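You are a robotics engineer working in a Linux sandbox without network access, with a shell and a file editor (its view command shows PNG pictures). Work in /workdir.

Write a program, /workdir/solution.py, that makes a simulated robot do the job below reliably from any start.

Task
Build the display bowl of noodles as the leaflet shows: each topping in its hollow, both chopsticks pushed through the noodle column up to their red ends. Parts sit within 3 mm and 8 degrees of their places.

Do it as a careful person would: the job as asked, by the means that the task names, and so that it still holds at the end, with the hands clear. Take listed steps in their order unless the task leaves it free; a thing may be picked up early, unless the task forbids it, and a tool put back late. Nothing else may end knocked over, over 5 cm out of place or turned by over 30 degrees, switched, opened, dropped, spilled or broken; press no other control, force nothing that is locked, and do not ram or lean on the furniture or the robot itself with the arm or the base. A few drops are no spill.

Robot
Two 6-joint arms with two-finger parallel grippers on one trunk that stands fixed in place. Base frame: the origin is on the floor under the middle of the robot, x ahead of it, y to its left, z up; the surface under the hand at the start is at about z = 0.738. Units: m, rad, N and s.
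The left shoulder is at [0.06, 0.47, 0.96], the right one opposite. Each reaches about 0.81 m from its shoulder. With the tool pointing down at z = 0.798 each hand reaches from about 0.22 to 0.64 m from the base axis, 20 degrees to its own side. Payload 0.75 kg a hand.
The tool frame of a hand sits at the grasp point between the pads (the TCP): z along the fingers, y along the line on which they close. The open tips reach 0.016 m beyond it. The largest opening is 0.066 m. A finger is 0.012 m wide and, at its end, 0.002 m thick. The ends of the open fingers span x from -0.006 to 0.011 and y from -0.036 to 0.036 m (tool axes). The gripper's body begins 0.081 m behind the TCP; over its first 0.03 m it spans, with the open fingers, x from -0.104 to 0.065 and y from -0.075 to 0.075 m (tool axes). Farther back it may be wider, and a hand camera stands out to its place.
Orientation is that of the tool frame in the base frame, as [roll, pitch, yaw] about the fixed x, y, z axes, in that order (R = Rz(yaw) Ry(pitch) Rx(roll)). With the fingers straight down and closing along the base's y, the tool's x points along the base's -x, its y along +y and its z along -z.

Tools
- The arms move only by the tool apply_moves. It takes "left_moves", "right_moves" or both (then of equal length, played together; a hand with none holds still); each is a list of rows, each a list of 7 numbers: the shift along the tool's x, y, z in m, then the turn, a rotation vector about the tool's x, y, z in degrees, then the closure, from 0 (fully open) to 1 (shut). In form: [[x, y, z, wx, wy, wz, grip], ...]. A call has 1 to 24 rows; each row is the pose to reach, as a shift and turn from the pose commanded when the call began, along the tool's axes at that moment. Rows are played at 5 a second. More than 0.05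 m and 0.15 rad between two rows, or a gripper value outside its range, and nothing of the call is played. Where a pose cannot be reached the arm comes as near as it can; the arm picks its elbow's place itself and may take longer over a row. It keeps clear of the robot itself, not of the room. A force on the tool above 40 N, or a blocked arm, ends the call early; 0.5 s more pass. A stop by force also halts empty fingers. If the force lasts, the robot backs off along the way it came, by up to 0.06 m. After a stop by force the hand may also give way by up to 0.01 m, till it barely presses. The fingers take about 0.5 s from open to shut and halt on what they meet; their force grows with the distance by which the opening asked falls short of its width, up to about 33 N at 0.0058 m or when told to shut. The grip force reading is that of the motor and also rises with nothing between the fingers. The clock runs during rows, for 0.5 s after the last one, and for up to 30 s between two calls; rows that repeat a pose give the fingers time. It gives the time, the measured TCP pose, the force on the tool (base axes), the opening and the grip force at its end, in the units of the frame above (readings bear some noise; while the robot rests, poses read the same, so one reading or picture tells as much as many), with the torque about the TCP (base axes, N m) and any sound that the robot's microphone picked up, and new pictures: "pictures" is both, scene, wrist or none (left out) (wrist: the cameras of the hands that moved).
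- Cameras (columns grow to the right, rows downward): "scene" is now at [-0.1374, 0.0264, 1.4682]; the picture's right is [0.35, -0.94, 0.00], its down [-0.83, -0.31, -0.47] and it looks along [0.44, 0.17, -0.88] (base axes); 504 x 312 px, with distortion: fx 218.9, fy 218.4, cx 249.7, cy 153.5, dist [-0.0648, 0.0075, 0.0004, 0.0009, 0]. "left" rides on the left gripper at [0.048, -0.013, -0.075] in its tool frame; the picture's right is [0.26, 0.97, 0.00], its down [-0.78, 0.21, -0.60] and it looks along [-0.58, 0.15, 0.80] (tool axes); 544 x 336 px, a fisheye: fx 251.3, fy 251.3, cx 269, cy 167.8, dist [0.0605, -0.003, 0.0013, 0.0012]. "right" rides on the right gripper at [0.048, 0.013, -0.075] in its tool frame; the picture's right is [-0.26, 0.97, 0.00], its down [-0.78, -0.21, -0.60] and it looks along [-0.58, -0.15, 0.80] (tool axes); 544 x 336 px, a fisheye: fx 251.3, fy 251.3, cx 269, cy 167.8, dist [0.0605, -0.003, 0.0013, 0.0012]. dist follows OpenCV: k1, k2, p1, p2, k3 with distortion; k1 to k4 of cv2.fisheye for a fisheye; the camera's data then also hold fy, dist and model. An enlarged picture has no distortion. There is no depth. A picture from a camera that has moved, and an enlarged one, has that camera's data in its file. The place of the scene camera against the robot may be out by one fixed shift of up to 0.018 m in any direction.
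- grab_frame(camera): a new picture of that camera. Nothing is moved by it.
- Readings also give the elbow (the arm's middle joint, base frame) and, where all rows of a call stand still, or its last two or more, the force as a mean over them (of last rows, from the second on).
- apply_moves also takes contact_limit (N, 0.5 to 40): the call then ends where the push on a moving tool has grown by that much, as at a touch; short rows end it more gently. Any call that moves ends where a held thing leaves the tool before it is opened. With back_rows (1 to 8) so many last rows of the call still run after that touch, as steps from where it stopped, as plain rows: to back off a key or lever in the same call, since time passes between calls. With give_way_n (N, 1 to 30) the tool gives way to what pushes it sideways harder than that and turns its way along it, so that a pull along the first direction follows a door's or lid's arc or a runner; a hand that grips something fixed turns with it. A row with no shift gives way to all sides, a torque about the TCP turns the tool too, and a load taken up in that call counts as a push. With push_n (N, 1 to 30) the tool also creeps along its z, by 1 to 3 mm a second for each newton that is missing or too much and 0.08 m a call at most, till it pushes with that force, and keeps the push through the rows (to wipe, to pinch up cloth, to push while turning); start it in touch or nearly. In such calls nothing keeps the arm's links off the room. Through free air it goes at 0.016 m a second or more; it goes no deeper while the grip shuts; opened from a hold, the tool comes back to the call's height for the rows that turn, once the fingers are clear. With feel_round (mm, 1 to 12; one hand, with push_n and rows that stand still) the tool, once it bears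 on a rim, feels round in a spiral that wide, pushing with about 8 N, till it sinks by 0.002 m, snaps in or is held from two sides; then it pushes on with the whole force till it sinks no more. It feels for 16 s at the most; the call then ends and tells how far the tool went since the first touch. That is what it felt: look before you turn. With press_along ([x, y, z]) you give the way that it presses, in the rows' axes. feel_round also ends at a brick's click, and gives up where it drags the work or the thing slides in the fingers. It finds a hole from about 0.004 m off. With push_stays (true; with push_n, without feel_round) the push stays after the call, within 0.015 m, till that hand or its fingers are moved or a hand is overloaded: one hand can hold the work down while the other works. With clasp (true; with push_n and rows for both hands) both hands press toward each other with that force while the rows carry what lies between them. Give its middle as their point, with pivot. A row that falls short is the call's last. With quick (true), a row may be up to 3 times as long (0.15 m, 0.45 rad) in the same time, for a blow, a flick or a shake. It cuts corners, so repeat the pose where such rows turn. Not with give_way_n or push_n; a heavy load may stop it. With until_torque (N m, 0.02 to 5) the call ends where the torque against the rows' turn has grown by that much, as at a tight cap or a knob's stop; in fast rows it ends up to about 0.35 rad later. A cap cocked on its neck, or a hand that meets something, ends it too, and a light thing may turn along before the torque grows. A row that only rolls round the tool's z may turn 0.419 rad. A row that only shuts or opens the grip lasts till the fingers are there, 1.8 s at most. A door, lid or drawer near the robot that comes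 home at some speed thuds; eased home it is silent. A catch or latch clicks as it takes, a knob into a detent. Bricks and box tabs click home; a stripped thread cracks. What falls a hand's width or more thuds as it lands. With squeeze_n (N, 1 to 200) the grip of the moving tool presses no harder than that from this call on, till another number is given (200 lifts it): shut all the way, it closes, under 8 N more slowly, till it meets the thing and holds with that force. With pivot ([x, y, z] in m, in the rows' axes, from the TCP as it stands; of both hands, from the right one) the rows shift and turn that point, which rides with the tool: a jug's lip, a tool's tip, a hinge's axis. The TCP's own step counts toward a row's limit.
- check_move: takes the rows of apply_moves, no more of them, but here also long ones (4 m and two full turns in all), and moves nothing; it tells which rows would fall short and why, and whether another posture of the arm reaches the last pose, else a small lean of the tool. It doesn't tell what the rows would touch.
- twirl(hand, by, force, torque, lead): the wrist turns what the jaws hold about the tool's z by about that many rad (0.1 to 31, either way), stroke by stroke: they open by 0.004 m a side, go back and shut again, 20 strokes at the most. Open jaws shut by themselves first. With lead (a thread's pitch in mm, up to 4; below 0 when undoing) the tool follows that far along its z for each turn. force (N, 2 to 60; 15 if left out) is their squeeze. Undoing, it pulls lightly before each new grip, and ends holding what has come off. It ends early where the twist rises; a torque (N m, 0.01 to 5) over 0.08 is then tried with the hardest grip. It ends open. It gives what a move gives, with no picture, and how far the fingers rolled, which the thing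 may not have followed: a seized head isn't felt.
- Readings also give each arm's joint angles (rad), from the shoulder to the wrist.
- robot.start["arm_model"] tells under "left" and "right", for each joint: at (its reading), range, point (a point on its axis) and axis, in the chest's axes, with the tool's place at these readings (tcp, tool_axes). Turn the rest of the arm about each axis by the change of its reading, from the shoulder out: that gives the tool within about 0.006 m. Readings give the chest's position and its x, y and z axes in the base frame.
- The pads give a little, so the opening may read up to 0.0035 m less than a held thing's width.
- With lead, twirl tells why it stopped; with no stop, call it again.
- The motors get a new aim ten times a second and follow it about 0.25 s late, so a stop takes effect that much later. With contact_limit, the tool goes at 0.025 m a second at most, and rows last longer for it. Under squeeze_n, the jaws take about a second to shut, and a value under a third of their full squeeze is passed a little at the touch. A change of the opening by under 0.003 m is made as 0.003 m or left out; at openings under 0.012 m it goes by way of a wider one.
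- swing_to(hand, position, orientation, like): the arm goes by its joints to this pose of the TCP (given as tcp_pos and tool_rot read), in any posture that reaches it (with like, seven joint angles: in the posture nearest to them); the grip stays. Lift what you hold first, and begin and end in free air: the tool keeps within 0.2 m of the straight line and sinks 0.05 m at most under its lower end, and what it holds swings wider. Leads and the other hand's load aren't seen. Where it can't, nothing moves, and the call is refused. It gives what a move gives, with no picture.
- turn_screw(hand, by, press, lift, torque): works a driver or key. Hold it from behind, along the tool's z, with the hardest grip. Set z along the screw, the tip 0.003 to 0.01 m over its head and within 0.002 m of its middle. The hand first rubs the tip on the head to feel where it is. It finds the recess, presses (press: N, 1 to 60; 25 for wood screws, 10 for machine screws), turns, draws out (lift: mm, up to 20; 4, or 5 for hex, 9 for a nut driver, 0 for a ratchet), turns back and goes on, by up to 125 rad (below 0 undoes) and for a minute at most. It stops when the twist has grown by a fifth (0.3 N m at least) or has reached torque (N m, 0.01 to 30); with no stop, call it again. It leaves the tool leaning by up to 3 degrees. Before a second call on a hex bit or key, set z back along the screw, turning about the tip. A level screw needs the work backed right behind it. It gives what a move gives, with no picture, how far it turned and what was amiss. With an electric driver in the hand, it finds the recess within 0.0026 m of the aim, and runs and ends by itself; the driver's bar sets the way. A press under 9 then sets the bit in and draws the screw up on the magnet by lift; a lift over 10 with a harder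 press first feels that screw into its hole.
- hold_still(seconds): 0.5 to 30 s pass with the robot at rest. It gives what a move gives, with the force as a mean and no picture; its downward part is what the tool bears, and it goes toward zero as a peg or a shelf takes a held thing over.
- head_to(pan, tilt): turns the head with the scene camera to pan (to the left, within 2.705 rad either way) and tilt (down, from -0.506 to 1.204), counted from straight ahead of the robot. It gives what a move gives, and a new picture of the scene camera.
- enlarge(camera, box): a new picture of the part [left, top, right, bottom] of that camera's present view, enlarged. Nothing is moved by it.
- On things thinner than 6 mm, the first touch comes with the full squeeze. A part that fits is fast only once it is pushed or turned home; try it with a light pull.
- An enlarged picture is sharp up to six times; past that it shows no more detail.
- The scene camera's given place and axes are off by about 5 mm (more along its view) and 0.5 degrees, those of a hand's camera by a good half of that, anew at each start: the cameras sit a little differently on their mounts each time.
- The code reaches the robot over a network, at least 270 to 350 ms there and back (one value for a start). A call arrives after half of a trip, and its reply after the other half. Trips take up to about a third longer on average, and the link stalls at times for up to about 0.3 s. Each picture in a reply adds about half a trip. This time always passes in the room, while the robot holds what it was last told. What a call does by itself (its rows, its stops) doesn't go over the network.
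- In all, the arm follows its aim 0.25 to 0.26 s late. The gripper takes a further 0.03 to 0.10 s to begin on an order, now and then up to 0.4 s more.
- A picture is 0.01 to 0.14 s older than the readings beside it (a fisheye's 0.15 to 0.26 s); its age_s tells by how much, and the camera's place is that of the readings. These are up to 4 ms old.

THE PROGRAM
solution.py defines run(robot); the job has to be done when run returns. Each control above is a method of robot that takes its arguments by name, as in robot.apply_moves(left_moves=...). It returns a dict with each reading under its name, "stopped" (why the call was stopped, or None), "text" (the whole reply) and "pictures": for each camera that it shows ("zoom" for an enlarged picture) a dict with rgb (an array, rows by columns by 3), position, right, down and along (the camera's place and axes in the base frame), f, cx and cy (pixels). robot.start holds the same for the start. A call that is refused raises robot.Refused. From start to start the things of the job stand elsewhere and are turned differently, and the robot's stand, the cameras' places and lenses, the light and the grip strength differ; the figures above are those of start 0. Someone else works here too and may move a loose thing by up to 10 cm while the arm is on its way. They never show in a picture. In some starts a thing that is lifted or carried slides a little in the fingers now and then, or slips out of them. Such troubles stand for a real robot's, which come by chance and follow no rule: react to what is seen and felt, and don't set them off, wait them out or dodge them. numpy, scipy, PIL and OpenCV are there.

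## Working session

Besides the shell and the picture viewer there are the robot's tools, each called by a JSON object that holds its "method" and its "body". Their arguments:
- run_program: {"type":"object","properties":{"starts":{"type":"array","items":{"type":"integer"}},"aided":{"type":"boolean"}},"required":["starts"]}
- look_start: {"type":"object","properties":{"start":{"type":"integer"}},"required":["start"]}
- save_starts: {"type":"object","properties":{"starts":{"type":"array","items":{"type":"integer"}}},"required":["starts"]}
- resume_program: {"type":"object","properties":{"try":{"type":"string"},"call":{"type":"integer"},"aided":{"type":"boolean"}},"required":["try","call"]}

Start 0 reads:
time: 0.0
left_tcp_pos: [0.2913, 0.2014, 1.1028]
left_tool_rot: [3.129, -0.009, 3.14]
left_force: [0.9, 0.8, 0.5]
left_moment: [0.02, 0.05, 0.04]
left_gripper_width: 0.066
left_grasp_force: 0.2
left_joint angles: [0.86, 0.003, 0.0, 1.424, -0.002, 1.73, 0.859]
left_elbow: [0.0989, 0.4239, 1.26]
right_tcp_pos: [0.3447, -0.0746, 1.0316]
right_tool_rot: [-3.128, -0.009, -3.138]
right_force: [-1.0, 0.9, 0.0]
right_moment: [-0.02, 0.02, 0.02]
right_gripper_width: 0.066
right_grasp_force: 0.1
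right_joint angles: [0.948, 0.485, 0.0, 0.974, 0.0, 1.7, 0.942]
right_elbow: [0.172, -0.314, 1.198]
chest position: [0.0, 0.0001, 0.96]
chest axes: [[1.0, 0.0, 0.0], [0.0, 1.0, 0.0], [0.0, 0.0, 1.0]]
head pan, tilt: [0.361, 1.082]
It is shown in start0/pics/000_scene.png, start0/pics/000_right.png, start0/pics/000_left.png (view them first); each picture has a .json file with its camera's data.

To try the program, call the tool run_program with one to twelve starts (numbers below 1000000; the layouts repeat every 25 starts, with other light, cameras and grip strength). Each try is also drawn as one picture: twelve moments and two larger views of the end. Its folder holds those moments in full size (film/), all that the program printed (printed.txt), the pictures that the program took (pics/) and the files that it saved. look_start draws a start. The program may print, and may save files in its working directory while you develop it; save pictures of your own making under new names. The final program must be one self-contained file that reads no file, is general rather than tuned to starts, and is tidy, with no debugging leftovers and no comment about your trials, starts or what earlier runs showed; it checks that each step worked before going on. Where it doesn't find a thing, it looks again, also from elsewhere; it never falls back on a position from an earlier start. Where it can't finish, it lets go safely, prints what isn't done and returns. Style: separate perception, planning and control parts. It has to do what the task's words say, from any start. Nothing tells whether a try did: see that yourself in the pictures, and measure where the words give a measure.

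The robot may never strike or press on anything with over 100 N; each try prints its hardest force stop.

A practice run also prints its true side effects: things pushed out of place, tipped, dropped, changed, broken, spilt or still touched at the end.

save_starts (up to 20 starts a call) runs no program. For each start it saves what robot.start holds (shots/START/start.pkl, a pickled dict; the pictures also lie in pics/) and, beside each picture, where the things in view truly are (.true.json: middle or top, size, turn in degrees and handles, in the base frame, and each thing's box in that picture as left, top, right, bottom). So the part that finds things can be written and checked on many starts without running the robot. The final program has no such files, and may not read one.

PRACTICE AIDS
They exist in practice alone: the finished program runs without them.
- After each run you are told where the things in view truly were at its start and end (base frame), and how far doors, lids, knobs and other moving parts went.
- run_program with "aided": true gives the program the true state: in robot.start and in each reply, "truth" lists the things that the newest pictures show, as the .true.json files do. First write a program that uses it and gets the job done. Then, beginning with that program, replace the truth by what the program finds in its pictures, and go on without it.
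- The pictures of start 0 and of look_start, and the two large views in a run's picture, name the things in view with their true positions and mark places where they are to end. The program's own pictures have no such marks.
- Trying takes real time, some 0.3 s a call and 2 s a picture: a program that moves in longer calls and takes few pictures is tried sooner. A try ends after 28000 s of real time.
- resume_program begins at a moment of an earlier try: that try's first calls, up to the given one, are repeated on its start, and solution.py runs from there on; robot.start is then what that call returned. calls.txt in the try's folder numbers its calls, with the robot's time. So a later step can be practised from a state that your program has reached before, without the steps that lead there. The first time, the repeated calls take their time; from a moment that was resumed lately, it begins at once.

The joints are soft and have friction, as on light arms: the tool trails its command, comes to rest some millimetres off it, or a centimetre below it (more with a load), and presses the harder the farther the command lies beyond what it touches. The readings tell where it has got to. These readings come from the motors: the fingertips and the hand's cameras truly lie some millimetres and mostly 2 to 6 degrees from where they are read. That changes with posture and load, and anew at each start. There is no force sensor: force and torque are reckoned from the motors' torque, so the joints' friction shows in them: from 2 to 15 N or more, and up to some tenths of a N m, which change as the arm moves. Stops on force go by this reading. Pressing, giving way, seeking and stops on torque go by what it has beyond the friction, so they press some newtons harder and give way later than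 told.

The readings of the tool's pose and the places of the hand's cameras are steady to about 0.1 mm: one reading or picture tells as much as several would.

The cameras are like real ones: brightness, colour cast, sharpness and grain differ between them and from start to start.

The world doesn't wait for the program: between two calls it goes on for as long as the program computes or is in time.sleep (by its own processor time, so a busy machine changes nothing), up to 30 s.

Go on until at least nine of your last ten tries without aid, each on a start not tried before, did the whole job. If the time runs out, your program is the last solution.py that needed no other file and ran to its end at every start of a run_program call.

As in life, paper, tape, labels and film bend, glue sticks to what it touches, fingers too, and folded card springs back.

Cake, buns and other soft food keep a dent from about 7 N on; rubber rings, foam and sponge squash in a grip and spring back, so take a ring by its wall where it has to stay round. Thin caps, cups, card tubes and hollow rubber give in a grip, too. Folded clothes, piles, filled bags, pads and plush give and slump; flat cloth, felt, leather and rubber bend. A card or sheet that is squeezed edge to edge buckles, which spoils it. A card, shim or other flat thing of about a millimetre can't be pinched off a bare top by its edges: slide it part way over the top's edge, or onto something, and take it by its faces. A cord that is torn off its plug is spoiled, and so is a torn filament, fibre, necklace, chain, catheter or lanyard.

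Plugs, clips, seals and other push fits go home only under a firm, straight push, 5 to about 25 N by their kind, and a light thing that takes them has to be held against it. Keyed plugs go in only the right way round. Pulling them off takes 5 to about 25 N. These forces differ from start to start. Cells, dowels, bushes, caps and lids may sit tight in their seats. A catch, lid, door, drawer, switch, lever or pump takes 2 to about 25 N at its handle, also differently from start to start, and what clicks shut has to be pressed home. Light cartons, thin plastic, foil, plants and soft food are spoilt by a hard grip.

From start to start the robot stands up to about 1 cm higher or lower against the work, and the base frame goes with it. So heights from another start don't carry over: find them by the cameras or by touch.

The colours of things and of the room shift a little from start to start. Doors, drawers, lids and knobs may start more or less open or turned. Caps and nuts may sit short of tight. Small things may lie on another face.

```bash
cd /workdir; ls -laR . | head -50; cat start0/pics/*.json; nproc; free -g; python3 -V; pip list 2>/dev/null
```

```text
.:
total 16
drwxr-xr-x  4 agent agent 4096 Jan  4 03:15 .
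drwxr-xr-x 22 root  root  4096 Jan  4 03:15 ..
drwxr-xr-x  2 agent agent 4096 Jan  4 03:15 pics
drwxr-xr-x  3 agent agent 4096 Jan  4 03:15 start0

./pics:
total 8
drwxr-xr-x 2 agent agent 4096 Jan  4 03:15 .
drwxr-xr-x 4 agent agent 4096 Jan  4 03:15 ..

./start0:
total 12
drwxr-xr-x 3 agent agent 4096 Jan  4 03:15 .
drwxr-xr-x 4 agent agent 4096 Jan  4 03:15 ..
drwxr-xr-x 2 agent agent 4096 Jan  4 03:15 pics

./start0/pics:
total 800
drwxr-xr-x 2 agent agent   4096 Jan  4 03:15 .
drwxr-xr-x 3 agent agent   4096 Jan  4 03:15 ..
-rw-r--r-- 1 agent agent    271 Jan  1  1970 000_left.json
-rw-r--r-- 1 agent agent 286347 Jan  1  1970 000_left.png
-rw-r--r-- 1 agent agent    275 Jan  1  1970 000_right.json
-rw-r--r-- 1 agent agent 288264 Jan  1  1970 000_right.png
-rw-r--r-- 1 agent agent    276 Jan  1  1970 000_scene.json
-rw-r--r-- 1 agent agent 218521 Jan  1  1970 000_scene.png
{"position": [0.2434, 0.188, 1.1786], "right": [-0.2552, 0.9668, 0.0135], "down": [0.7813, 0.198, 0.5919], "along": [0.5695, 0.1616, -0.8059], "f": 251.3, "cx": 269.0, "cy": 167.8, "fy": 251.3, "dist": [0.0605, -0.003, 0.0013, 0.0012], "model": "fisheye", "age_s": 0.195}{"position": [0.2982, -0.0627, 1.107], "right": [0.2522, 0.9675, -0.0168], "down": [0.7823, -0.1937, 0.5921], "along": [0.5696, -0.1625, -0.8057], "f": 251.3, "cx": 269.0, "cy": 167.8, "fy": 251.3, "dist": [0.0605, -0.003, 0.0013, 0.0012], "model": "fisheye", "age_s": 0.186}{"position": [-0.1374, 0.0264, 1.4682], "right": [0.3542, -0.9352, 0.0], "down": [-0.8259, -0.3128, -0.469], "along": [0.4386, 0.1661, -0.8832], "f": 218.9, "cx": 249.7, "cy": 153.5, "fy": 218.4, "dist": [-0.0648, 0.0075, 0.0004, 0.0009, 0], "model": "radial", "age_s": 0.037}2
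               total        used        free      shared  buff/cache   available
Mem:               3           0           3           0           0           3
Swap:              0           0           0
Python 3.13.15
```

View /workdir/start0/pics/000_scene.png

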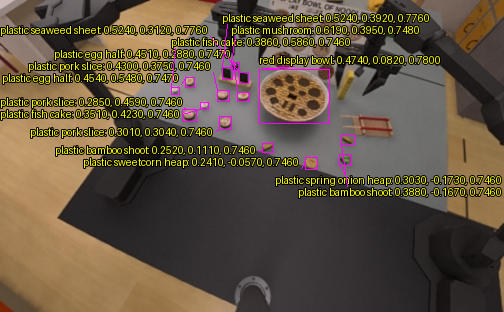

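View /workdir/start0/pics/000_right.png

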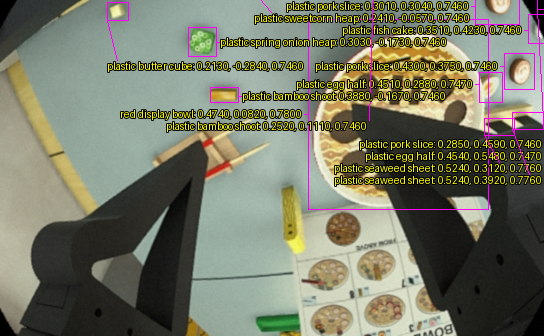

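View /workdir/start0/pics/000_left.png

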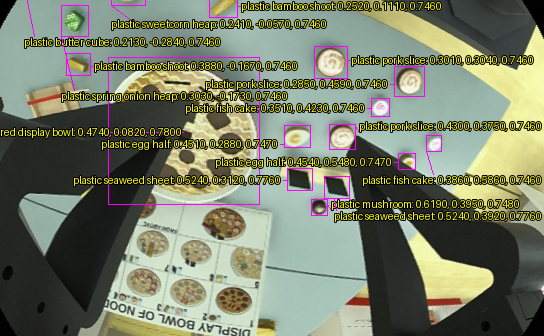

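{"method": "save_starts", "body": {"starts": [0,1,2,3,4,5,6,7,8,9,10,11,12,13,14,15,16,17,18,19]}}

```text
shots/0: start.pkl, pics/000_scene.true.json, pics/000_right.true.json, pics/000_left.true.json
shots/1: start.pkl, pics/000_scene.true.json, pics/000_right.true.json, pics/000_left.true.json
shots/2: start.pkl, pics/000_scene.true.json, pics/000_right.true.json, pics/000_left.true.json
shots/3: start.pkl, pics/000_scene.true.json, pics/000_right.true.json, pics/000_left.true.json
shots/4: start.pkl, pics/000_scene.true.json, pics/000_right.true.json, pics/000_left.true.json
shots/5: start.pkl, pics/000_scene.true.json, pics/000_right.true.json, pics/000_left.true.json
shots/6: start.pkl, pics/000_scene.true.json, pics/000_right.true.json, pics/000_left.true.json
shots/7: start.pkl, pics/000_scene.true.json, pics/000_right.true.json, pics/000_left.true.json
shots/8: start.pkl, pics/000_scene.true.json, pics/000_right.true.json, pics/000_left.true.json
shots/9: start.pkl, pics/000_scene.true.json, pics/000_right.true.json, pics/000_left.true.json
shots/10: start.pkl, pics/000_scene.true.json, pics/000_right.true.json, pics/000_left.true.json
shots/11: start.pkl, pics/000_scene.true.json, pics/000_right.true.json, pics/000_left.true.json
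shots/12: start.pkl, pics/000_scene.true.json, pics/000_right.true.json, pics/000_left.true.json
shots/13: start.pkl, pics/000_scene.true.json, pics/000_right.true.json, pics/000_left.true.json
shots/14: start.pkl, pics/000_scene.true.json, pics/000_right.true.json, pics/000_left.true.json
shots/15: start.pkl, pics/000_scene.true.json, pics/000_right.true.json, pics/000_left.true.json
shots/16: start.pkl, pics/000_scene.true.json, pics/000_right.true.json, pics/000_left.true.json
shots/17: start.pkl, pics/000_scene.true.json, pics/000_right.true.json, pics/000_left.true.json
shots/18: start.pkl, pics/000_scene.true.json, pics/000_right.true.json, pics/000_left.true.json
shots/19: start.pkl, pics/000_scene.true.json, pics/000_right.true.json, pics/000_left.true.json
```

{"method": "look_start", "body": {"start": 1}}

```text
time: 0.0
left_tcp_pos: [0.298, 0.1916, 1.1065]
left_tool_rot: [3.131, -0.007, 3.14]
left_force: [-0.1, 0.6, -0.2]
left_moment: [0.0, 0.01, 0.02]
left_gripper_width: 0.0659
left_grasp_force: 0.1
left_joint angles: [0.864, 0.045, 0.0, 1.36, -0.002, 1.749, 0.862]
left_elbow: [0.1069, 0.414, 1.257]
right_tcp_pos: [0.3446, -0.0725, 1.0382]
right_tool_rot: [-3.128, -0.01, -3.136]
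right_force: [0.1, -0.6, 0.5]
right_moment: [0.03, 0.0, 0.01]
right_gripper_width: 0.0659
right_grasp_force: 0.0
right_joint angles: [0.949, 0.497, 0.0, 0.932, 0.0, 1.73, 0.944]
right_elbow: [0.1739, -0.3109, 1.1949]
chest position: [0.0, -0.0, 0.9601]
chest axes: [[1.0, 0.0003, 0.0], [-0.0003, 1.0, 0.0], [0.0, 0.0, 1.0]]
head pan, tilt: [0.098, 0.859]
pictures: runs/002_start1/pics/000_scene.png, runs/002_start1/pics/000_right.png, runs/002_start1/pics/000_left.png
```

```bash
cd /workdir; ls shots/0 shots/0/pics; python3 -c "
import json
for c in ['scene','left','right']:
    d=json.load(open(f'shots/0/pics/000_{c}.true.json'))
    print(c, type(d))
    for t in (d if isinstance(d,list) else d.items()): print('  ',t)
"; python3 -c "
import pickle,pprint
d=pickle.load(open('shots/0/start.pkl','rb'))
for k,v in d.items():
    if k=='pictures':
        for c,p in v.items(): print(c,{kk:(vv.shape if kk=='rgb' else vv) for kk,vv in p.items()})
    else: print(k); pprint.pprint(v,width=200)
"; python3 -c "import cv2,scipy,numpy,PIL; print(cv2.__version__,scipy.__version__,numpy.__version__,PIL.__version__)"; python3 -c "import torch" ; python3 -c "import sklearn"; python3 -c "import matplotlib"; which gcc g++ cc
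```

```text
shots/0:
pics
start.pkl

shots/0/pics:
000_left.json
000_left.png
000_left.true.json
000_right.json
000_right.png
000_right.true.json
000_scene.json
000_scene.png
000_scene.true.json
scene <class 'dict'>
   ('time_s', 0.0)
   ('things', [{'name': 'red display bowl', 'centre': [0.474, 0.082, 0.78], 'size': [0.27, 0.27, 0.085], 'yaw': 80.0, 'tilt': 0, 'foot_top_z': [0.738, 0.823], 'box': [259, 69, 329, 123]}, {'name': 'plastic pork slice', 'centre': [0.301, 0.304, 0.746], 'size': [0.049, 0.049, 0.016], 'yaw': -176.0, 'tilt': 0, 'foot_top_z': [0.738, 0.754], 'box': [219, 116, 231, 129]}, {'name': 'plastic pork slice', 'centre': [0.43, 0.375, 0.746], 'size': [0.049, 0.049, 0.016], 'yaw': -58.0, 'tilt': 0, 'foot_top_z': [0.738, 0.754], 'box': [217, 90, 229, 101]}, {'name': 'plastic pork slice', 'centre': [0.285, 0.459, 0.746], 'size': [0.049, 0.049, 0.016], 'yaw': -4.0, 'tilt': 0, 'foot_top_z': [0.738, 0.754], 'box': [182, 109, 196, 121]}, {'name': 'plastic egg half', 'centre': [0.451, 0.288, 0.747], 'size': [0.05, 0.036, 0.018], 'yaw': 123.0, 'tilt': 0, 'foot_top_z': [0.738, 0.756], 'box': [237, 92, 249, 101]}, {'name': 'plastic egg half', 'centre': [0.454, 0.548, 0.747], 'size': [0.05, 0.036, 0.018], 'yaw': 28.0, 'tilt': 0, 'foot_top_z': [0.738, 0.756], 'box': [185, 77, 194, 87]}, {'name': 'plastic fish cake', 'centre': [0.351, 0.423, 0.746], 'size': [0.029, 0.029, 0.016], 'yaw': -89.0, 'tilt': 0, 'foot_top_z': [0.738, 0.754], 'box': [200, 102, 208, 109]}, {'name': 'plastic fish cake', 'centre': [0.386, 0.586, 0.746], 'size': [0.029, 0.029, 0.016], 'yaw': -51.0, 'tilt': 0, 'foot_top_z': [0.738, 0.754], 'box': [171, 87, 179, 94]}, {'name': 'plastic mushroom', 'centre': [0.619, 0.395, 0.748], 'size': [0.035, 0.035, 0.021], 'yaw': 133.0, 'tilt': 0, 'foot_top_z': [0.738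, 0.759], 'box': [231, 62, 239, 70]}, {'name': 'plastic sweetcorn heap', 'centre': [0.241, -0.057, 0.746], 'size': [0.041, 0.041, 0.016], 'yaw': 156.0, 'tilt': 0, 'foot_top_z': [0.738, 0.754], 'box': [305, 157, 317, 169]}, {'name': 'plastic butter cube', 'centre': [0.213, -0.284, 0.746], 'size': [0.016, 0.016, 0.016], 'yaw': 86.0, 'tilt': 0, 'foot_top_z': [0.738, 0.754]}, {'name': 'plastic spring onion heap', 'centre': [0.303, -0.173, 0.746], 'size': [0.032, 0.032, 0.016], 'yaw': 148.0, 'tilt': 0, 'foot_top_z': [0.738, 0.754], 'box': [339, 154, 351, 165]}, {'name': 'plastic bamboo shoot', 'centre': [0.252, 0.111, 0.746], 'size': [0.04, 0.015, 0.017], 'yaw': -42.0, 'tilt': 0, 'foot_top_z': [0.738, 0.755], 'box': [262, 143, 273, 152]}, {'name': 'plastic bamboo shoot', 'centre': [0.388, -0.167, 0.746], 'size': [0.04, 0.015, 0.017], 'yaw': -106.0, 'tilt': 0, 'foot_top_z': [0.738, 0.755], 'box': [341, 135, 354, 144]}, {'name': 'plastic seaweed sheet', 'centre': [0.524, 0.312, 0.776], 'size': [0.042, 0.004, 0.068], 'yaw': -90.0, 'tilt': 0, 'foot_top_z': [0.742, 0.81], 'box': [239, 72, 248, 83]}, {'name': 'plastic seaweed sheet', 'centre': [0.524, 0.392, 0.776], 'size': [0.042, 0.004, 0.068], 'yaw': -90.0, 'tilt': 0, 'foot_top_z': [0.742, 0.81], 'box': [222, 67, 232, 79]}])
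left <class 'dict'>
   ('time_s', 0.0)
   ('things', [{'name': 'red display bowl', 'centre': [0.474, 0.082, 0.78], 'size': [0.27, 0.27, 0.085], 'yaw': 80.0, 'tilt': 0, 'foot_top_z': [0.738, 0.823], 'box': [108, 57, 259, 204]}, {'name': 'plastic pork slice', 'centre': [0.301, 0.304, 0.746], 'size': [0.049, 0.049, 0.016], 'yaw': -176.0, 'tilt': 0, 'foot_top_z': [0.738, 0.754], 'box': [314, 46, 347, 78]}, {'name': 'plastic pork slice', 'centre': [0.43, 0.375, 0.746], 'size': [0.049, 0.049, 0.016], 'yaw': -58.0, 'tilt': 0, 'foot_top_z': [0.738, 0.754], 'box': [329, 124, 355, 149]}, {'name': 'plastic pork slice', 'centre': [0.285, 0.459, 0.746], 'size': [0.049, 0.049, 0.016], 'yaw': -4.0, 'tilt': 0, 'foot_top_z': [0.738, 0.754], 'box': [394, 66, 424, 96]}, {'name': 'plastic egg half', 'centre': [0.451, 0.288, 0.747], 'size': [0.05, 0.036, 0.018], 'yaw': 123.0, 'tilt': 0, 'foot_top_z': [0.738, 0.756], 'box': [284, 125, 310, 147]}, {'name': 'plastic egg half', 'centre': [0.454, 0.548, 0.747], 'size': [0.05, 0.036, 0.018], 'yaw': 28.0, 'tilt': 0, 'foot_top_z': [0.738, 0.756], 'box': [398, 153, 415, 169]}, {'name': 'plastic fish cake', 'centre': [0.351, 0.423, 0.746], 'size': [0.029, 0.029, 0.016], 'yaw': -89.0, 'tilt': 0, 'foot_top_z': [0.738, 0.754], 'box': [371, 98, 389, 116]}, {'name': 'plastic fish cake', 'centre': [0.386, 0.586, 0.746], 'size': [0.029, 0.029, 0.016], 'yaw': -51.0, 'tilt': 0, 'foot_top_z': [0.738, 0.754], 'box': [426, 135, 441, 151]}, {'name': 'plastic mushroom', 'centre': [0.619, 0.395, 0.748], 'size': [0.035, 0.035, 0.021], 'yaw': 133.0, 'tilt': 0, 'foot_top_z': [0.738, 0.759], 'box': [311, 199, 327, 215]}, {'name': 'plastic sweetcorn heap', 'centre': [0.241, -0.057, 0.746], 'size': [0.041, 0.041, 0.016], 'yaw': 156.0, 'tilt': 0, 'foot_top_z': [0.738, 0.754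], 'box': [111, -28, 145, 5]}, {'name': 'plastic butter cube', 'centre': [0.213, -0.284, 0.746], 'size': [0.016, 0.016, 0.016], 'yaw': 86.0, 'tilt': 0, 'foot_top_z': [0.738, 0.754], 'box': [24, -35, 44, -14]}, {'name': 'plastic spring onion heap', 'centre': [0.303, -0.173, 0.746], 'size': [0.032, 0.032, 0.016], 'yaw': 148.0, 'tilt': 0, 'foot_top_z': [0.738, 0.754], 'box': [61, 5, 88, 36]}, {'name': 'plastic bamboo shoot', 'centre': [0.252, 0.111, 0.746], 'size': [0.04, 0.015, 0.017], 'yaw': -42.0, 'tilt': 0, 'foot_top_z': [0.738, 0.755], 'box': [209, -6, 237, 17]}, {'name': 'plastic bamboo shoot', 'centre': [0.388, -0.167, 0.746], 'size': [0.04, 0.015, 0.017], 'yaw': -106.0, 'tilt': 0, 'foot_top_z': [0.738, 0.755], 'box': [66, 53, 90, 75]}, {'name': 'plastic seaweed sheet', 'centre': [0.524, 0.312, 0.776], 'size': [0.042, 0.004, 0.068], 'yaw': -90.0, 'tilt': 0, 'foot_top_z': [0.742, 0.81], 'box': [287, 168, 312, 190]}, {'name': 'plastic seaweed sheet', 'centre': [0.524, 0.392, 0.776], 'size': [0.042, 0.004, 0.068], 'yaw': -90.0, 'tilt': 0, 'foot_top_z': [0.742, 0.81], 'box': [324, 176, 349, 198]}])
right <class 'dict'>
   ('time_s', 0.0)
   ('things', [{'name': 'red display bowl', 'centre': [0.474, 0.082, 0.78], 'size': [0.27, 0.27, 0.085], 'yaw': 80.0, 'tilt': 0, 'foot_top_z': [0.738, 0.823], 'box': [308, 19, 488, 209]}, {'name': 'plastic pork slice', 'centre': [0.301, 0.304, 0.746], 'size': [0.049, 0.049, 0.016], 'yaw': -176.0, 'tilt': 0, 'foot_top_z': [0.738, 0.754], 'box': [475, -27, 519, 24]}, {'name': 'plastic pork slice', 'centre': [0.43, 0.375, 0.746], 'size': [0.049, 0.049, 0.016], 'yaw': -58.0, 'tilt': 0, 'foot_top_z': [0.738, 0.754], 'box': [504, 53, 534, 89]}, {'name': 'plastic pork slice', 'centre': [0.285, 0.459, 0.746], 'size': [0.049, 0.049, 0.016], 'yaw':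 -4.0, 'tilt': 0, 'foot_top_z': [0.738, 0.754], 'box': [537, -15, 551, 9]}, {'name': 'plastic egg half', 'centre': [0.451, 0.288, 0.747], 'size': [0.05, 0.036, 0.018], 'yaw': 123.0, 'tilt': 0, 'foot_top_z': [0.738, 0.756], 'box': [479, 72, 502, 102]}, {'name': 'plastic egg half', 'centre': [0.454, 0.548, 0.747], 'size': [0.05, 0.036, 0.018], 'yaw': 28.0, 'tilt': 0, 'foot_top_z': [0.738, 0.756], 'box': [556, 62, 571, 90]}, {'name': 'plastic fish cake', 'centre': [0.351, 0.423, 0.746], 'size': [0.029, 0.029, 0.016], 'yaw': -89.0, 'tilt': 0, 'foot_top_z': [0.738, 0.754], 'box': [528, 14, 552, 43]}, {'name': 'plastic fish cake', 'centre': [0.386, 0.586, 0.746], 'size': [0.029, 0.029, 0.016], 'yaw': -51.0, 'tilt': 0, 'foot_top_z': [0.738, 0.754]}, {'name': 'plastic mushroom', 'centre': [0.619, 0.395, 0.748], 'size': [0.035, 0.035, 0.021], 'yaw': 133.0, 'tilt': 0, 'foot_top_z': [0.738, 0.759]}, {'name': 'plastic sweetcorn heap', 'centre': [0.241, -0.057, 0.746], 'size': [0.041, 0.041, 0.016], 'yaw': 156.0, 'tilt': 0, 'foot_top_z': [0.738, 0.754], 'box': [254, -41, 288, -8]}, {'name': 'plastic butter cube', 'centre': [0.213, -0.284, 0.746], 'size': [0.016, 0.016, 0.016], 'yaw': 86.0, 'tilt': 0, 'foot_top_z': [0.738, 0.754], 'box': [107, 2, 128, 20]}, {'name': 'plastic spring onion heap', 'centre': [0.303, -0.173, 0.746], 'size': [0.032, 0.032, 0.016], 'yaw': 148.0, 'tilt': 0, 'foot_top_z': [0.738, 0.754], 'box': [188, 27, 216, 56]}, {'name': 'plastic bamboo shoot', 'centre': [0.252, 0.111, 0.746], 'size': [0.04, 0.015, 0.017], 'yaw': -42.0, 'tilt': 0, 'foot_top_z': [0.738, 0.755], 'box': [373, -54, 414, -14]}, {'name': 'plastic bamboo shoot', 'centre': [0.388, -0.167, 0.746], 'size': [0.04, 0.015, 0.017], 'yaw': -106.0, 'tilt': 0, 'foot_top_z': [0.738, 0.755], 'box': [210, 87,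 238, 102]}, {'name': 'plastic seaweed sheet', 'centre': [0.524, 0.312, 0.776], 'size': [0.042, 0.004, 0.068], 'yaw': -90.0, 'tilt': 0, 'foot_top_z': [0.742, 0.81], 'box': [484, 118, 514, 135]}, {'name': 'plastic seaweed sheet', 'centre': [0.524, 0.392, 0.776], 'size': [0.042, 0.004, 0.068], 'yaw': -90.0, 'tilt': 0, 'foot_top_z': [0.742, 0.81], 'box': [512, 112, 546, 129]}])
stopped
None
text
('time: 0.0\n'
 'left_tcp_pos: [0.2913, 0.2014, 1.1028]\n'
 'left_tool_rot: [3.129, -0.009, 3.14]\n'
 'left_force: [0.9, 0.8, 0.5]\n'
 'left_moment: [0.02, 0.05, 0.04]\n'
 'left_gripper_width: 0.066\n'
 'left_grasp_force: 0.2\n'
 'left_joint angles: [0.86, 0.003, 0.0, 1.424, -0.002, 1.73, 0.859]\n'
 'left_elbow: [0.0989, 0.4239, 1.26]\n'
 'right_tcp_pos: [0.3447, -0.0746, 1.0316]\n'
 'right_tool_rot: [-3.128, -0.009, -3.138]\n'
 'right_force: [-1.0, 0.9, 0.0]\n'
 'right_moment: [-0.02, 0.02, 0.02]\n'
 'right_gripper_width: 0.066\n'
 'right_grasp_force: 0.1\n'
 'right_joint angles: [0.948, 0.485, 0.0, 0.974, 0.0, 1.7, 0.942]\n'
 'right_elbow: [0.172, -0.314, 1.198]\n'
 'chest position: [0.0, 0.0001, 0.96]\n'
 'chest axes: [[1.0, 0.0, 0.0], [0.0, 1.0, 0.0], [0.0, 0.0, 1.0]]\n'
 'head pan, tilt: [0.361, 1.082]')
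time
0.0
left_tcp_pos
[0.2913, 0.2014, 1.1028]
left_tool_rot
[3.129, -0.009, 3.14]
left_force
[0.9, 0.8, 0.5]
left_moment
[0.02, 0.05, 0.04]
left_gripper_width
0.066
left_grasp_force
0.2
left_joint angles
[0.86, 0.003, 0.0, 1.424, -0.002, 1.73, 0.859]
left_elbow
[0.0989, 0.4239, 1.26]
right_tcp_pos
[0.3447, -0.0746, 1.0316]
right_tool_rot
[-3.128, -0.009, -3.138]
right_force
[-1.0, 0.9, 0.0]
right_moment
[-0.02, 0.02, 0.02]
right_gripper_width
0.066
right_grasp_force
0.1
right_joint angles
[0.948, 0.485, 0.0, 0.974, 0.0, 1.7, 0.942]
right_elbow
[0.172, -0.314, 1.198]
chest position
[0.0, 0.0001, 0.96]
chest axes
[[1.0, 0.0, 0.0], [0.0, 1.0, 0.0], [0.0, 0.0, 1.0]]
head pan, tilt
[0.361, 1.082]
scene {'position': array([-0.1374,  0.0264,  1.4682]), 'right': array([ 0.3542, -0.9352,  0.    ]), 'down': array([-0.8259, -0.3128, -0.469 ]), 'along': array([ 0.4386,  0.1661, -0.8832]), 'f': 218.9, 'cx': 249.7, 'cy': 153.5, 'fy': 218.4, 'dist': array([-0.0648,  0.0075,  0.0004,  0.0009,  0.    ]), 'model': 'radial', 'age_s': 0.037, 'rgb': (312, 504, 3)}
right {'position': array([ 0.2982, -0.0627,  1.107 ]), 'right': array([ 0.2522,  0.9675, -0.0168]), 'down': array([ 0.7823, -0.1937,  0.5921]), 'along': array([ 0.5696, -0.1625, -0.8057]), 'f': 251.3, 'cx': 269.0, 'cy': 167.8, 'fy': 251.3, 'dist': array([ 0.0605, -0.003 ,  0.0013,  0.0012]), 'model': 'fisheye', 'age_s': 0.186, 'rgb': (336, 544, 3)}
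left {'position': array([0.2434, 0.188 , 1.1786]), 'right': array([-0.2552,  0.9668,  0.0135]), 'down': array([0.7813, 0.198 , 0.5919]), 'along': array([ 0.5695,  0.1616, -0.8059]), 'f': 251.3, 'cx': 269.0, 'cy': 167.8, 'fy': 251.3, 'dist': array([ 0.0605, -0.003 ,  0.0013,  0.0012]), 'model': 'fisheye', 'age_s': 0.195, 'rgb': (336, 544, 3)}
arm_model
{'left': {'at': [0.86027, 0.00314, 0.0, 1.42454, -0.00087, 1.72927, 0.85835],
          'axis': [[0.0, 0.0, -1.0], [0.758, 0.6522, 0.0], [0.0, 0.0, 0.0], [0.758, 0.6522, 0.0], [-0.6455, 0.7503, -0.1427], [0.758, 0.6523, 0.0009], [0.0093, -0.0123, 0.9999]],
          'point': [[0.06, 0.47, -0.048], [0.06, 0.47, 0.0], [0.06, 0.47, 0.0], [0.0994, 0.4241, 0.2998], [0.2286, 0.2741, 0.3283], [0.2931, 0.1991, 0.3426], [0.2921, 0.2003, 0.2379]],
          'range': [[-3.05433, 3.05433], [-1.81514, 1.22173], [0.0, 0.0], [0.03491, 3.10669], [-3.05433, 3.05433], [-1.8326, 2.19911], [-3.05433, 3.05433]],
          'slides': [False, False, False, False, False, False, False],
          'tcp': [0.2913, 0.2015, 0.1429],
          'tool_axes': [[-1.0, 0.001, 0.0085], [0.0011, 0.9999, 0.0122], [-0.0085, 0.0123, -0.9999]]},
 'right': {'at': [0.94719, 0.48468, 0.0, 0.97389, -0.00017, 1.69978, 0.94248],
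           'axis': [[0.0, 0.0, 1.0], [-0.8117, 0.584, 0.0], [0.0, 0.0, 0.0], [-0.8117, 0.584, 0.0], [0.5804, 0.8066, 0.1119], [-0.8117, 0.5841, -0.0003], [-0.0096, -0.0138, -0.9999]],
           'point': [[0.06, -0.47, -0.0481], [0.06, -0.47, 0.0], [0.06, -0.47, 0.0], [0.1724, -0.3138, 0.2377], [0.2885, -0.1524, 0.2601], [0.3465, -0.0718, 0.2713], [0.3455, -0.0732, 0.1665]],
           'range': [[-3.05433, 3.05433], [-1.81514, 1.22173], [0.0, 0.0], [0.03491, 3.10669], [-3.05433, 3.05433], [-1.8326, 2.19911], [-3.05433, 3.05433]],
           'slides': [False, False, False, False, False, False, False],
           'tcp': [0.3447, -0.0745, 0.0715],
           'tool_axes': [[-1.0, -0.0037, 0.0089], [-0.0038, 0.9999, -0.0138], [-0.0088, -0.0138, -0.9999]]}}
4.12.0 1.16.1 2.3.5 12.3.0Traceback (most recent call last):
  File "<string>", line 1, in <module>
    import torch
ModuleNotFoundError: No module named 'torch'
Traceback (most recent call last):
  File "<string>", line 1, in <module>
    import sklearn
ModuleNotFoundError: No module named 'sklearn'
Traceback (most recent call last):
  File "<string>", line 1, in <module>
    import matplotlib
ModuleNotFoundError: No module named 'matplotlib'
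which: no gcc in (/usr/local/sbin:/usr/local/bin:/usr/sbin:/usr/bin:/sbin:/bin)
which: no g++ in (/usr/local/sbin:/usr/local/bin:/usr/sbin:/usr/bin:/sbin:/bin)
which: no cc in (/usr/local/sbin:/usr/local/bin:/usr/sbin:/usr/bin:/sbin:/bin)
```

View /workdir/runs/002_start1/pics/000_scene.png

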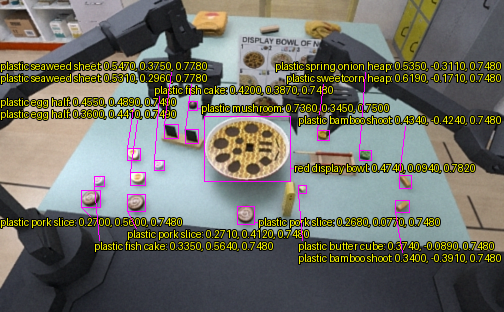

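```bash
cd /workdir; python3 -c "
import cv2,numpy as np,pickle
ims=[]
for s in range(20):
    d=pickle.load(open(f'shots/{s}/start.pkl','rb'))
    ims.append(d['pictures']['scene']['rgb'][:,:,::-1])
    print(s, d['head pan, tilt'], d['left_tcp_pos'], d['right_tcp_pos'], d['pictures']['scene']['position'], d['pictures']['scene']['f'], d['pictures']['left']['f'],d['pictures']['left']['dist'])
rows=[np.hstack(ims[i*3:i*3+3]) for i in range(4)]
cv2.imwrite('pics/m_scene.png',np.vstack(rows))
"
python3 - <<'E'
import json
for s in range(20):
    seen={}
    for c in ['scene','left','right']:
        d=json.load(open(f'/workdir/shots/{s}/pics/000_{c}.true.json'))
        for t in d['things']:
            seen[(t['name'],tuple(t['centre']))]=t
        if set(d)!={'time_s','things'}: print(set(d))
    print(s,len(seen),' '.join(f"{k[0].replace('plastic ','')[:5]}({k[1][0]:.2f},{k[1][1]:.2f})" for k in seen), [ (t['yaw'],t['foot_top_z']) for t in seen.values() if 'bowl' in t['name']], [t['tilt'] for t in seen.values() if t['tilt']])
E
```

```text
0 [0.361, 1.082] [0.2913, 0.2014, 1.1028] [0.3447, -0.0746, 1.0316] [-0.1374  0.0264  1.4682] 218.9 251.3 [ 0.0605 -0.003   0.0013  0.0012]
1 [0.098, 0.859] [0.298, 0.1916, 1.1065] [0.3446, -0.0725, 1.0382] [-0.1156  0.0089  1.487 ] 277.7 251.3 [ 0.0605 -0.003   0.0013  0.0012]
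2 [0.166, 0.763] [0.3718, 0.1882, 0.9937] [0.2711, -0.0985, 1.0718] [-0.1104  0.016   1.496 ] 219.9 251.3 [ 0.0605 -0.003   0.0013  0.0012]
3 [0.101, 0.785] [0.3156, 0.1583, 1.0407] [0.3641, -0.2032, 1.003] [-0.111   0.0098  1.4938] 266.8 251.3 [ 0.0605 -0.003   0.0013  0.0012]
4 [0.213, 0.826] [0.3778, 0.1754, 0.9948] [0.2732, -0.0935, 1.0594] [-0.1151  0.0198  1.49  ] 259.1 251.3 [ 0.0605 -0.003   0.0013  0.0012]
5 [0.002, 0.932] [0.2819, 0.0605, 1.0451] [0.3698, -0.1934, 1.0304] [-1.2050e-01  2.0000e-04  1.4803e+00] 243.9 251.3 [ 0.0605 -0.003   0.0013  0.0012]
6 [0.01, 0.796] [0.306, 0.1771, 1.0723] [0.3392, -0.0947, 0.9818] [-1.1120e-01  1.0000e-03  1.4927e+00] 260.1 251.3 [ 0.0605 -0.003   0.0013  0.0012]
7 [0.091, 0.929] [0.2956, 0.1943, 1.1109] [0.336, -0.1047, 1.0152] [-0.1206  0.008   1.4806] 257.9 251.3 [ 0.0605 -0.003   0.0013  0.0012]
8 [0.325, 0.887] [0.4194, 0.2787, 1.0105] [0.3408, -0.0854, 0.9778] [-0.1219  0.0287  1.4843] 251.5 251.3 [ 0.0605 -0.003   0.0013  0.0012]
9 [-0.045, 0.761] [0.312, 0.1665, 1.0417] [0.3211, -0.1456, 1.0291] [-0.1091 -0.0044  1.4961] 280.2 251.3 [ 0.0605 -0.003   0.0013  0.0012]
10 [-0.086, 0.956] [0.3222, 0.1441, 1.0033] [0.3351, -0.1085, 0.9804] [-0.1226 -0.0071  1.4782] 235.9 251.3 [ 0.0605 -0.003   0.0013  0.0012]
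11 [0.113, 0.934] [0.3588, 0.2134, 1.0605] [0.3456, -0.0632, 0.9869] [-0.1211  0.0098  1.4802] 247.4 251.3 [ 0.0605 -0.003   0.0013  0.0012]
12 [0.176, 1.023] [0.3241, 0.1396, 0.9882] [0.3253, -0.1356, 0.9882] [-0.1288  0.0139  1.4728] 273.9 251.3 [ 0.0605 -0.003   0.0013  0.0012]
13 [-0.066, 0.846] [0.2873, 0.0227, 1.0385] [0.3812, -0.369, 1.0087] [-0.1146 -0.006   1.488 ] 226.7 251.3 [ 0.0605 -0.003   0.0013  0.0012]
14 [-0.07, 0.826] [0.3125, 0.1658, 1.0538] [0.3272, -0.1309, 1.0258] [-0.1133 -0.0065  1.4899] 252.0 251.3 [ 0.0605 -0.003   0.0013  0.0012]
15 [0.061, 0.944] [0.3402, 0.0897, 0.9914] [0.3574, -0.2146, 1.0233] [-0.1215  0.0053  1.4793] 224.9 251.3 [ 0.0605 -0.003   0.0013  0.0012]
16 [-0.201, 1.004] [0.2734, 0.0926, 1.0678] [0.3543, -0.2201, 1.0279] [-0.1276 -0.016   1.4744] 274.1 251.3 [ 0.0605 -0.003   0.0013  0.0012]
17 [0.155, 0.979] [0.3252, 0.2627, 1.0702] [0.2816, -0.0595, 1.0617] [-0.1251  0.0129  1.4763] 247.1 251.3 [ 0.0605 -0.003   0.0013  0.0012]
18 [-0.089, 0.735] [0.2811, 0.0674, 1.0573] [0.388, -0.2374, 1.0194] [-0.1078 -0.0087  1.4988] 259.8 251.3 [ 0.0605 -0.003   0.0013  0.0012]
19 [0.314, 0.892] [0.3732, 0.4262, 1.0676] [0.3521, -0.0104, 0.9841] [-0.1219  0.0277  1.4838] 278.8 251.3 [ 0.0605 -0.003   0.0013  0.0012]
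0 16 red d(0.47,0.08) pork (0.30,0.30) pork (0.43,0.38) pork (0.28,0.46) egg h(0.45,0.29) egg h(0.45,0.55) fish (0.35,0.42) fish (0.39,0.59) mushr(0.62,0.40) sweet(0.24,-0.06) butte(0.21,-0.28) sprin(0.30,-0.17) bambo(0.25,0.11) bambo(0.39,-0.17) seawe(0.52,0.31) seawe(0.52,0.39) [(80.0, [0.738, 0.823])] []
1 16 red d(0.47,0.09) pork (0.27,0.08) pork (0.27,0.56) pork (0.27,0.41) egg h(0.36,0.44) egg h(0.46,0.49) fish (0.34,0.56) fish (0.42,0.39) mushr(0.74,0.34) sweet(0.62,-0.17) butte(0.37,-0.09) sprin(0.54,-0.31) bambo(0.43,-0.42) bambo(0.34,-0.39) seawe(0.53,0.30) seawe(0.55,0.38) [(-179.0, [0.74, 0.825])] []
2 16 red d(0.44,0.02) pork (0.55,0.54) pork (0.39,0.28) pork (0.40,0.48) egg h(0.64,0.47) egg h(0.50,0.37) fish (0.38,0.38) fish (0.55,0.26) mushr(0.29,0.24) sweet(0.35,-0.43) butte(0.67,-0.13) sprin(0.40,-0.28) bambo(0.34,-0.20) bambo(0.36,-0.35) seawe(0.64,0.28) seawe(0.63,0.36) [(176.0, [0.744, 0.829])] []
3 16 red d(0.57,-0.01) pork (0.36,0.07) pork (0.74,0.38) pork (0.40,0.54) egg h(0.42,0.21) egg h(0.51,0.40) fish (0.33,0.42) fish (0.55,0.21) mushr(0.39,0.31) sweet(0.75,-0.34) butte(0.38,-0.26) sprin(0.45,-0.48) bambo(0.68,-0.26) bambo(0.35,-0.16) seawe(0.62,0.25) seawe(0.64,0.33) [(-168.0, [0.733, 0.818])] []
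4 16 red d(0.49,0.05) pork (0.35,0.49) pork (0.69,0.38) pork (0.35,0.39) egg h(0.63,0.30) egg h(0.29,0.18) fish (0.67,-0.12) fish (0.43,0.35) mushr(0.37,0.23) sweet(0.61,-0.19) butte(0.42,-0.44) sprin(0.34,-0.27) bambo(0.28,-0.26) bambo(0.34,-0.35) seawe(0.55,0.32) seawe(0.54,0.40) [(-87.0, [0.746, 0.831])] []
5 16 red d(0.47,-0.04) pork (0.27,0.15) pork (0.41,0.45) pork (0.37,0.26) egg h(0.26,0.08) egg h(0.58,0.34) fish (0.62,0.13) fish (0.64,0.26) mushr(0.37,0.18) sweet(0.36,-0.37) butte(0.28,-0.40) sprin(0.29,-0.21) bambo(0.22,-0.21) bambo(0.23,-0.33) seawe(0.46,0.19) seawe(0.49,0.27) [(-98.0, [0.736, 0.821])] []
6 16 red d(0.49,-0.02) pork (0.41,0.19) pork (0.52,0.41) pork (0.40,0.41) egg h(0.60,0.17) egg h(0.38,0.30) fish (0.68,0.20) fish (0.45,0.32) mushr(0.47,0.52) sweet(0.30,-0.37) butte(0.32,-0.22) sprin(0.44,-0.20) bambo(0.31,0.07) bambo(0.39,-0.26) seawe(0.64,0.29) seawe(0.61,0.37) [(1.0, [0.733, 0.818])] []
7 16 red d(0.40,0.06) pork (0.29,0.25) pork (0.59,0.41) pork (0.28,0.42) egg h(0.69,0.26) egg h(0.37,0.48) fish (0.24,0.33) fish (0.42,0.25) mushr(0.57,0.29) sweet(0.65,-0.32) butte(0.33,-0.24) sprin(0.25,-0.24) bambo(0.58,-0.03) bambo(0.37,-0.39) seawe(0.48,0.30) seawe(0.48,0.38) [(90.0, [0.737, 0.822])] []
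8 16 red d(0.43,0.11) pork (0.44,0.53) pork (0.31,0.62) pork (0.40,0.44) egg h(0.28,0.33) egg h(0.29,0.51) fish (0.42,0.37) fish (0.35,0.30) mushr(0.62,0.44) sweet(0.26,-0.15) butte(0.30,-0.22) sprin(0.55,-0.29) bambo(0.55,-0.09) bambo(0.31,-0.34) seawe(0.51,0.31) seawe(0.50,0.39) [(-93.0, [0.73, 0.815])] []
9 16 red d(0.51,-0.01) pork (0.33,0.26) pork (0.37,0.18) pork (0.47,0.42) egg h(0.72,0.30) egg h(0.36,0.42) fish (0.63,0.33) fish (0.38,0.34) mushr(0.28,0.34) sweet(0.51,-0.49) butte(0.28,0.03) sprin(0.29,-0.20) bambo(0.41,-0.34) bambo(0.70,-0.21) seawe(0.49,0.20) seawe(0.48,0.28) [(174.0, [0.747, 0.832])] []
10 16 red d(0.51,0.03) pork (0.48,0.41) pork (0.32,0.08) pork (0.47,0.53) egg h(0.46,0.23) egg h(0.56,0.41) fish (0.68,0.21) fish (0.40,0.35) mushr(0.54,0.29) sweet(0.35,-0.15) butte(0.30,0.01) sprin(0.40,-0.40) bambo(0.36,-0.27) bambo(0.65,-0.33) seawe(0.63,0.31) seawe(0.65,0.39) [(-3.0, [0.731, 0.816])] []
11 16 red d(0.40,0.03) pork (0.62,0.40) pork (0.28,0.36) pork (0.54,0.41) egg h(0.33,0.57) egg h(0.59,0.07) fish (0.45,0.35) fish (0.25,0.43) mushr(0.64,0.27) sweet(0.35,-0.41) butte(0.49,-0.41) sprin(0.29,-0.42) bambo(0.33,-0.29) bambo(0.46,-0.37) seawe(0.52,0.24) seawe(0.52,0.32) [(91.0, [0.738, 0.823])] []
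12 16 red d(0.53,-0.02) pork (0.50,0.51) pork (0.27,0.27) pork (0.60,0.40) egg h(0.32,-0.00) egg h(0.40,0.22) fish (0.30,0.14) fish (0.40,0.40) mushr(0.62,0.26) sweet(0.40,-0.43) butte(0.41,-0.35) sprin(0.40,-0.29) bambo(0.35,-0.18) bambo(0.33,-0.11) seawe(0.50,0.23) seawe(0.53,0.30) [(-3.0, [0.738, 0.823])] []
13 16 red d(0.58,-0.17) pork (0.32,-0.03) pork (0.40,0.21) pork (0.51,0.14) egg h(0.29,0.27) egg h(0.62,0.26) fish (0.48,0.07) fish (0.40,0.12) mushr(0.32,0.10) sweet(0.46,-0.53) butte(0.70,-0.42) sprin(0.50,-0.62) bambo(0.50,-0.39) bambo(0.45,-0.47) seawe(0.59,0.05) seawe(0.59,0.13) [(103.0, [0.735, 0.82])] []
14 16 red d(0.42,0.01) pork (0.42,0.26) pork (0.53,0.50) pork (0.44,0.39) egg h(0.69,0.21) egg h(0.68,0.42) fish (0.45,0.48) fish (0.61,0.12) mushr(0.50,0.34) sweet(0.37,-0.27) butte(0.41,-0.42) sprin(0.61,-0.26) bambo(0.27,-0.37) bambo(0.50,-0.48) seawe(0.60,0.24) seawe(0.61,0.32) [(-87.0, [0.744, 0.829])] []
15 16 red d(0.44,-0.12) pork (0.34,0.37) pork (0.28,0.09) pork (0.35,0.18) egg h(0.41,0.10) egg h(0.62,0.34) fish (0.65,0.10) fish (0.35,0.29) mushr(0.29,0.26) sweet(0.65,-0.28) butte(0.46,-0.36) sprin(0.33,-0.35) bambo(0.49,-0.29) bambo(0.43,-0.53) seawe(0.53,0.18) seawe(0.50,0.26) [(-85.0, [0.743, 0.828])] []
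16 16 red d(0.50,-0.04) pork (0.50,0.39) pork (0.27,0.23) pork (0.37,0.26) egg h(0.29,0.07) egg h(0.36,0.16) fish (0.61,0.20) fish (0.45,0.23) mushr(0.27,0.33) sweet(0.36,-0.46) butte(0.31,-0.39) sprin(0.30,-0.32) bambo(0.38,-0.28) bambo(0.60,-0.30) seawe(0.53,0.21) seawe(0.52,0.29) [(-93.0, [0.745, 0.83])] []
17 16 red d(0.44,0.09) pork (0.33,0.39) pork (0.48,0.47) pork (0.26,0.48) egg h(0.41,0.35) egg h(0.67,0.33) fish (0.40,0.41) fish (0.33,0.53) mushr(0.57,0.51) sweet(0.37,-0.29) butte(0.58,-0.08) sprin(0.36,-0.12) bambo(0.45,-0.09) bambo(0.25,0.08) seawe(0.53,0.31) seawe(0.52,0.39) [(-90.0, [0.739, 0.824])] []
18 16 red d(0.50,-0.01) pork (0.42,0.36) pork (0.33,0.24) pork (0.41,0.45) egg h(0.31,-0.10) egg h(0.68,0.28) fish (0.30,0.11) fish (0.31,0.01) mushr(0.60,0.38) sweet(0.38,-0.32) butte(0.45,-0.20) sprin(0.30,-0.42) bambo(0.64,-0.31) bambo(0.31,-0.33) seawe(0.58,0.20) seawe(0.56,0.27) [(-93.0, [0.744, 0.829])] []
19 16 red d(0.41,0.16) pork (0.23,0.52) pork (0.24,0.38) pork (0.24,0.65) egg h(0.32,0.48) egg h(0.40,0.63) fish (0.22,0.22) mushr(0.39,0.56) sweet(0.22,0.15) sprin(0.32,-0.17) bambo(0.25,-0.07) bambo(0.33,-0.05) seawe(0.48,0.40) seawe(0.49,0.48) noodl(0.43,-0.32) red c(0.45,-0.10) [(-86.0, [0.737, 0.822])] []
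```

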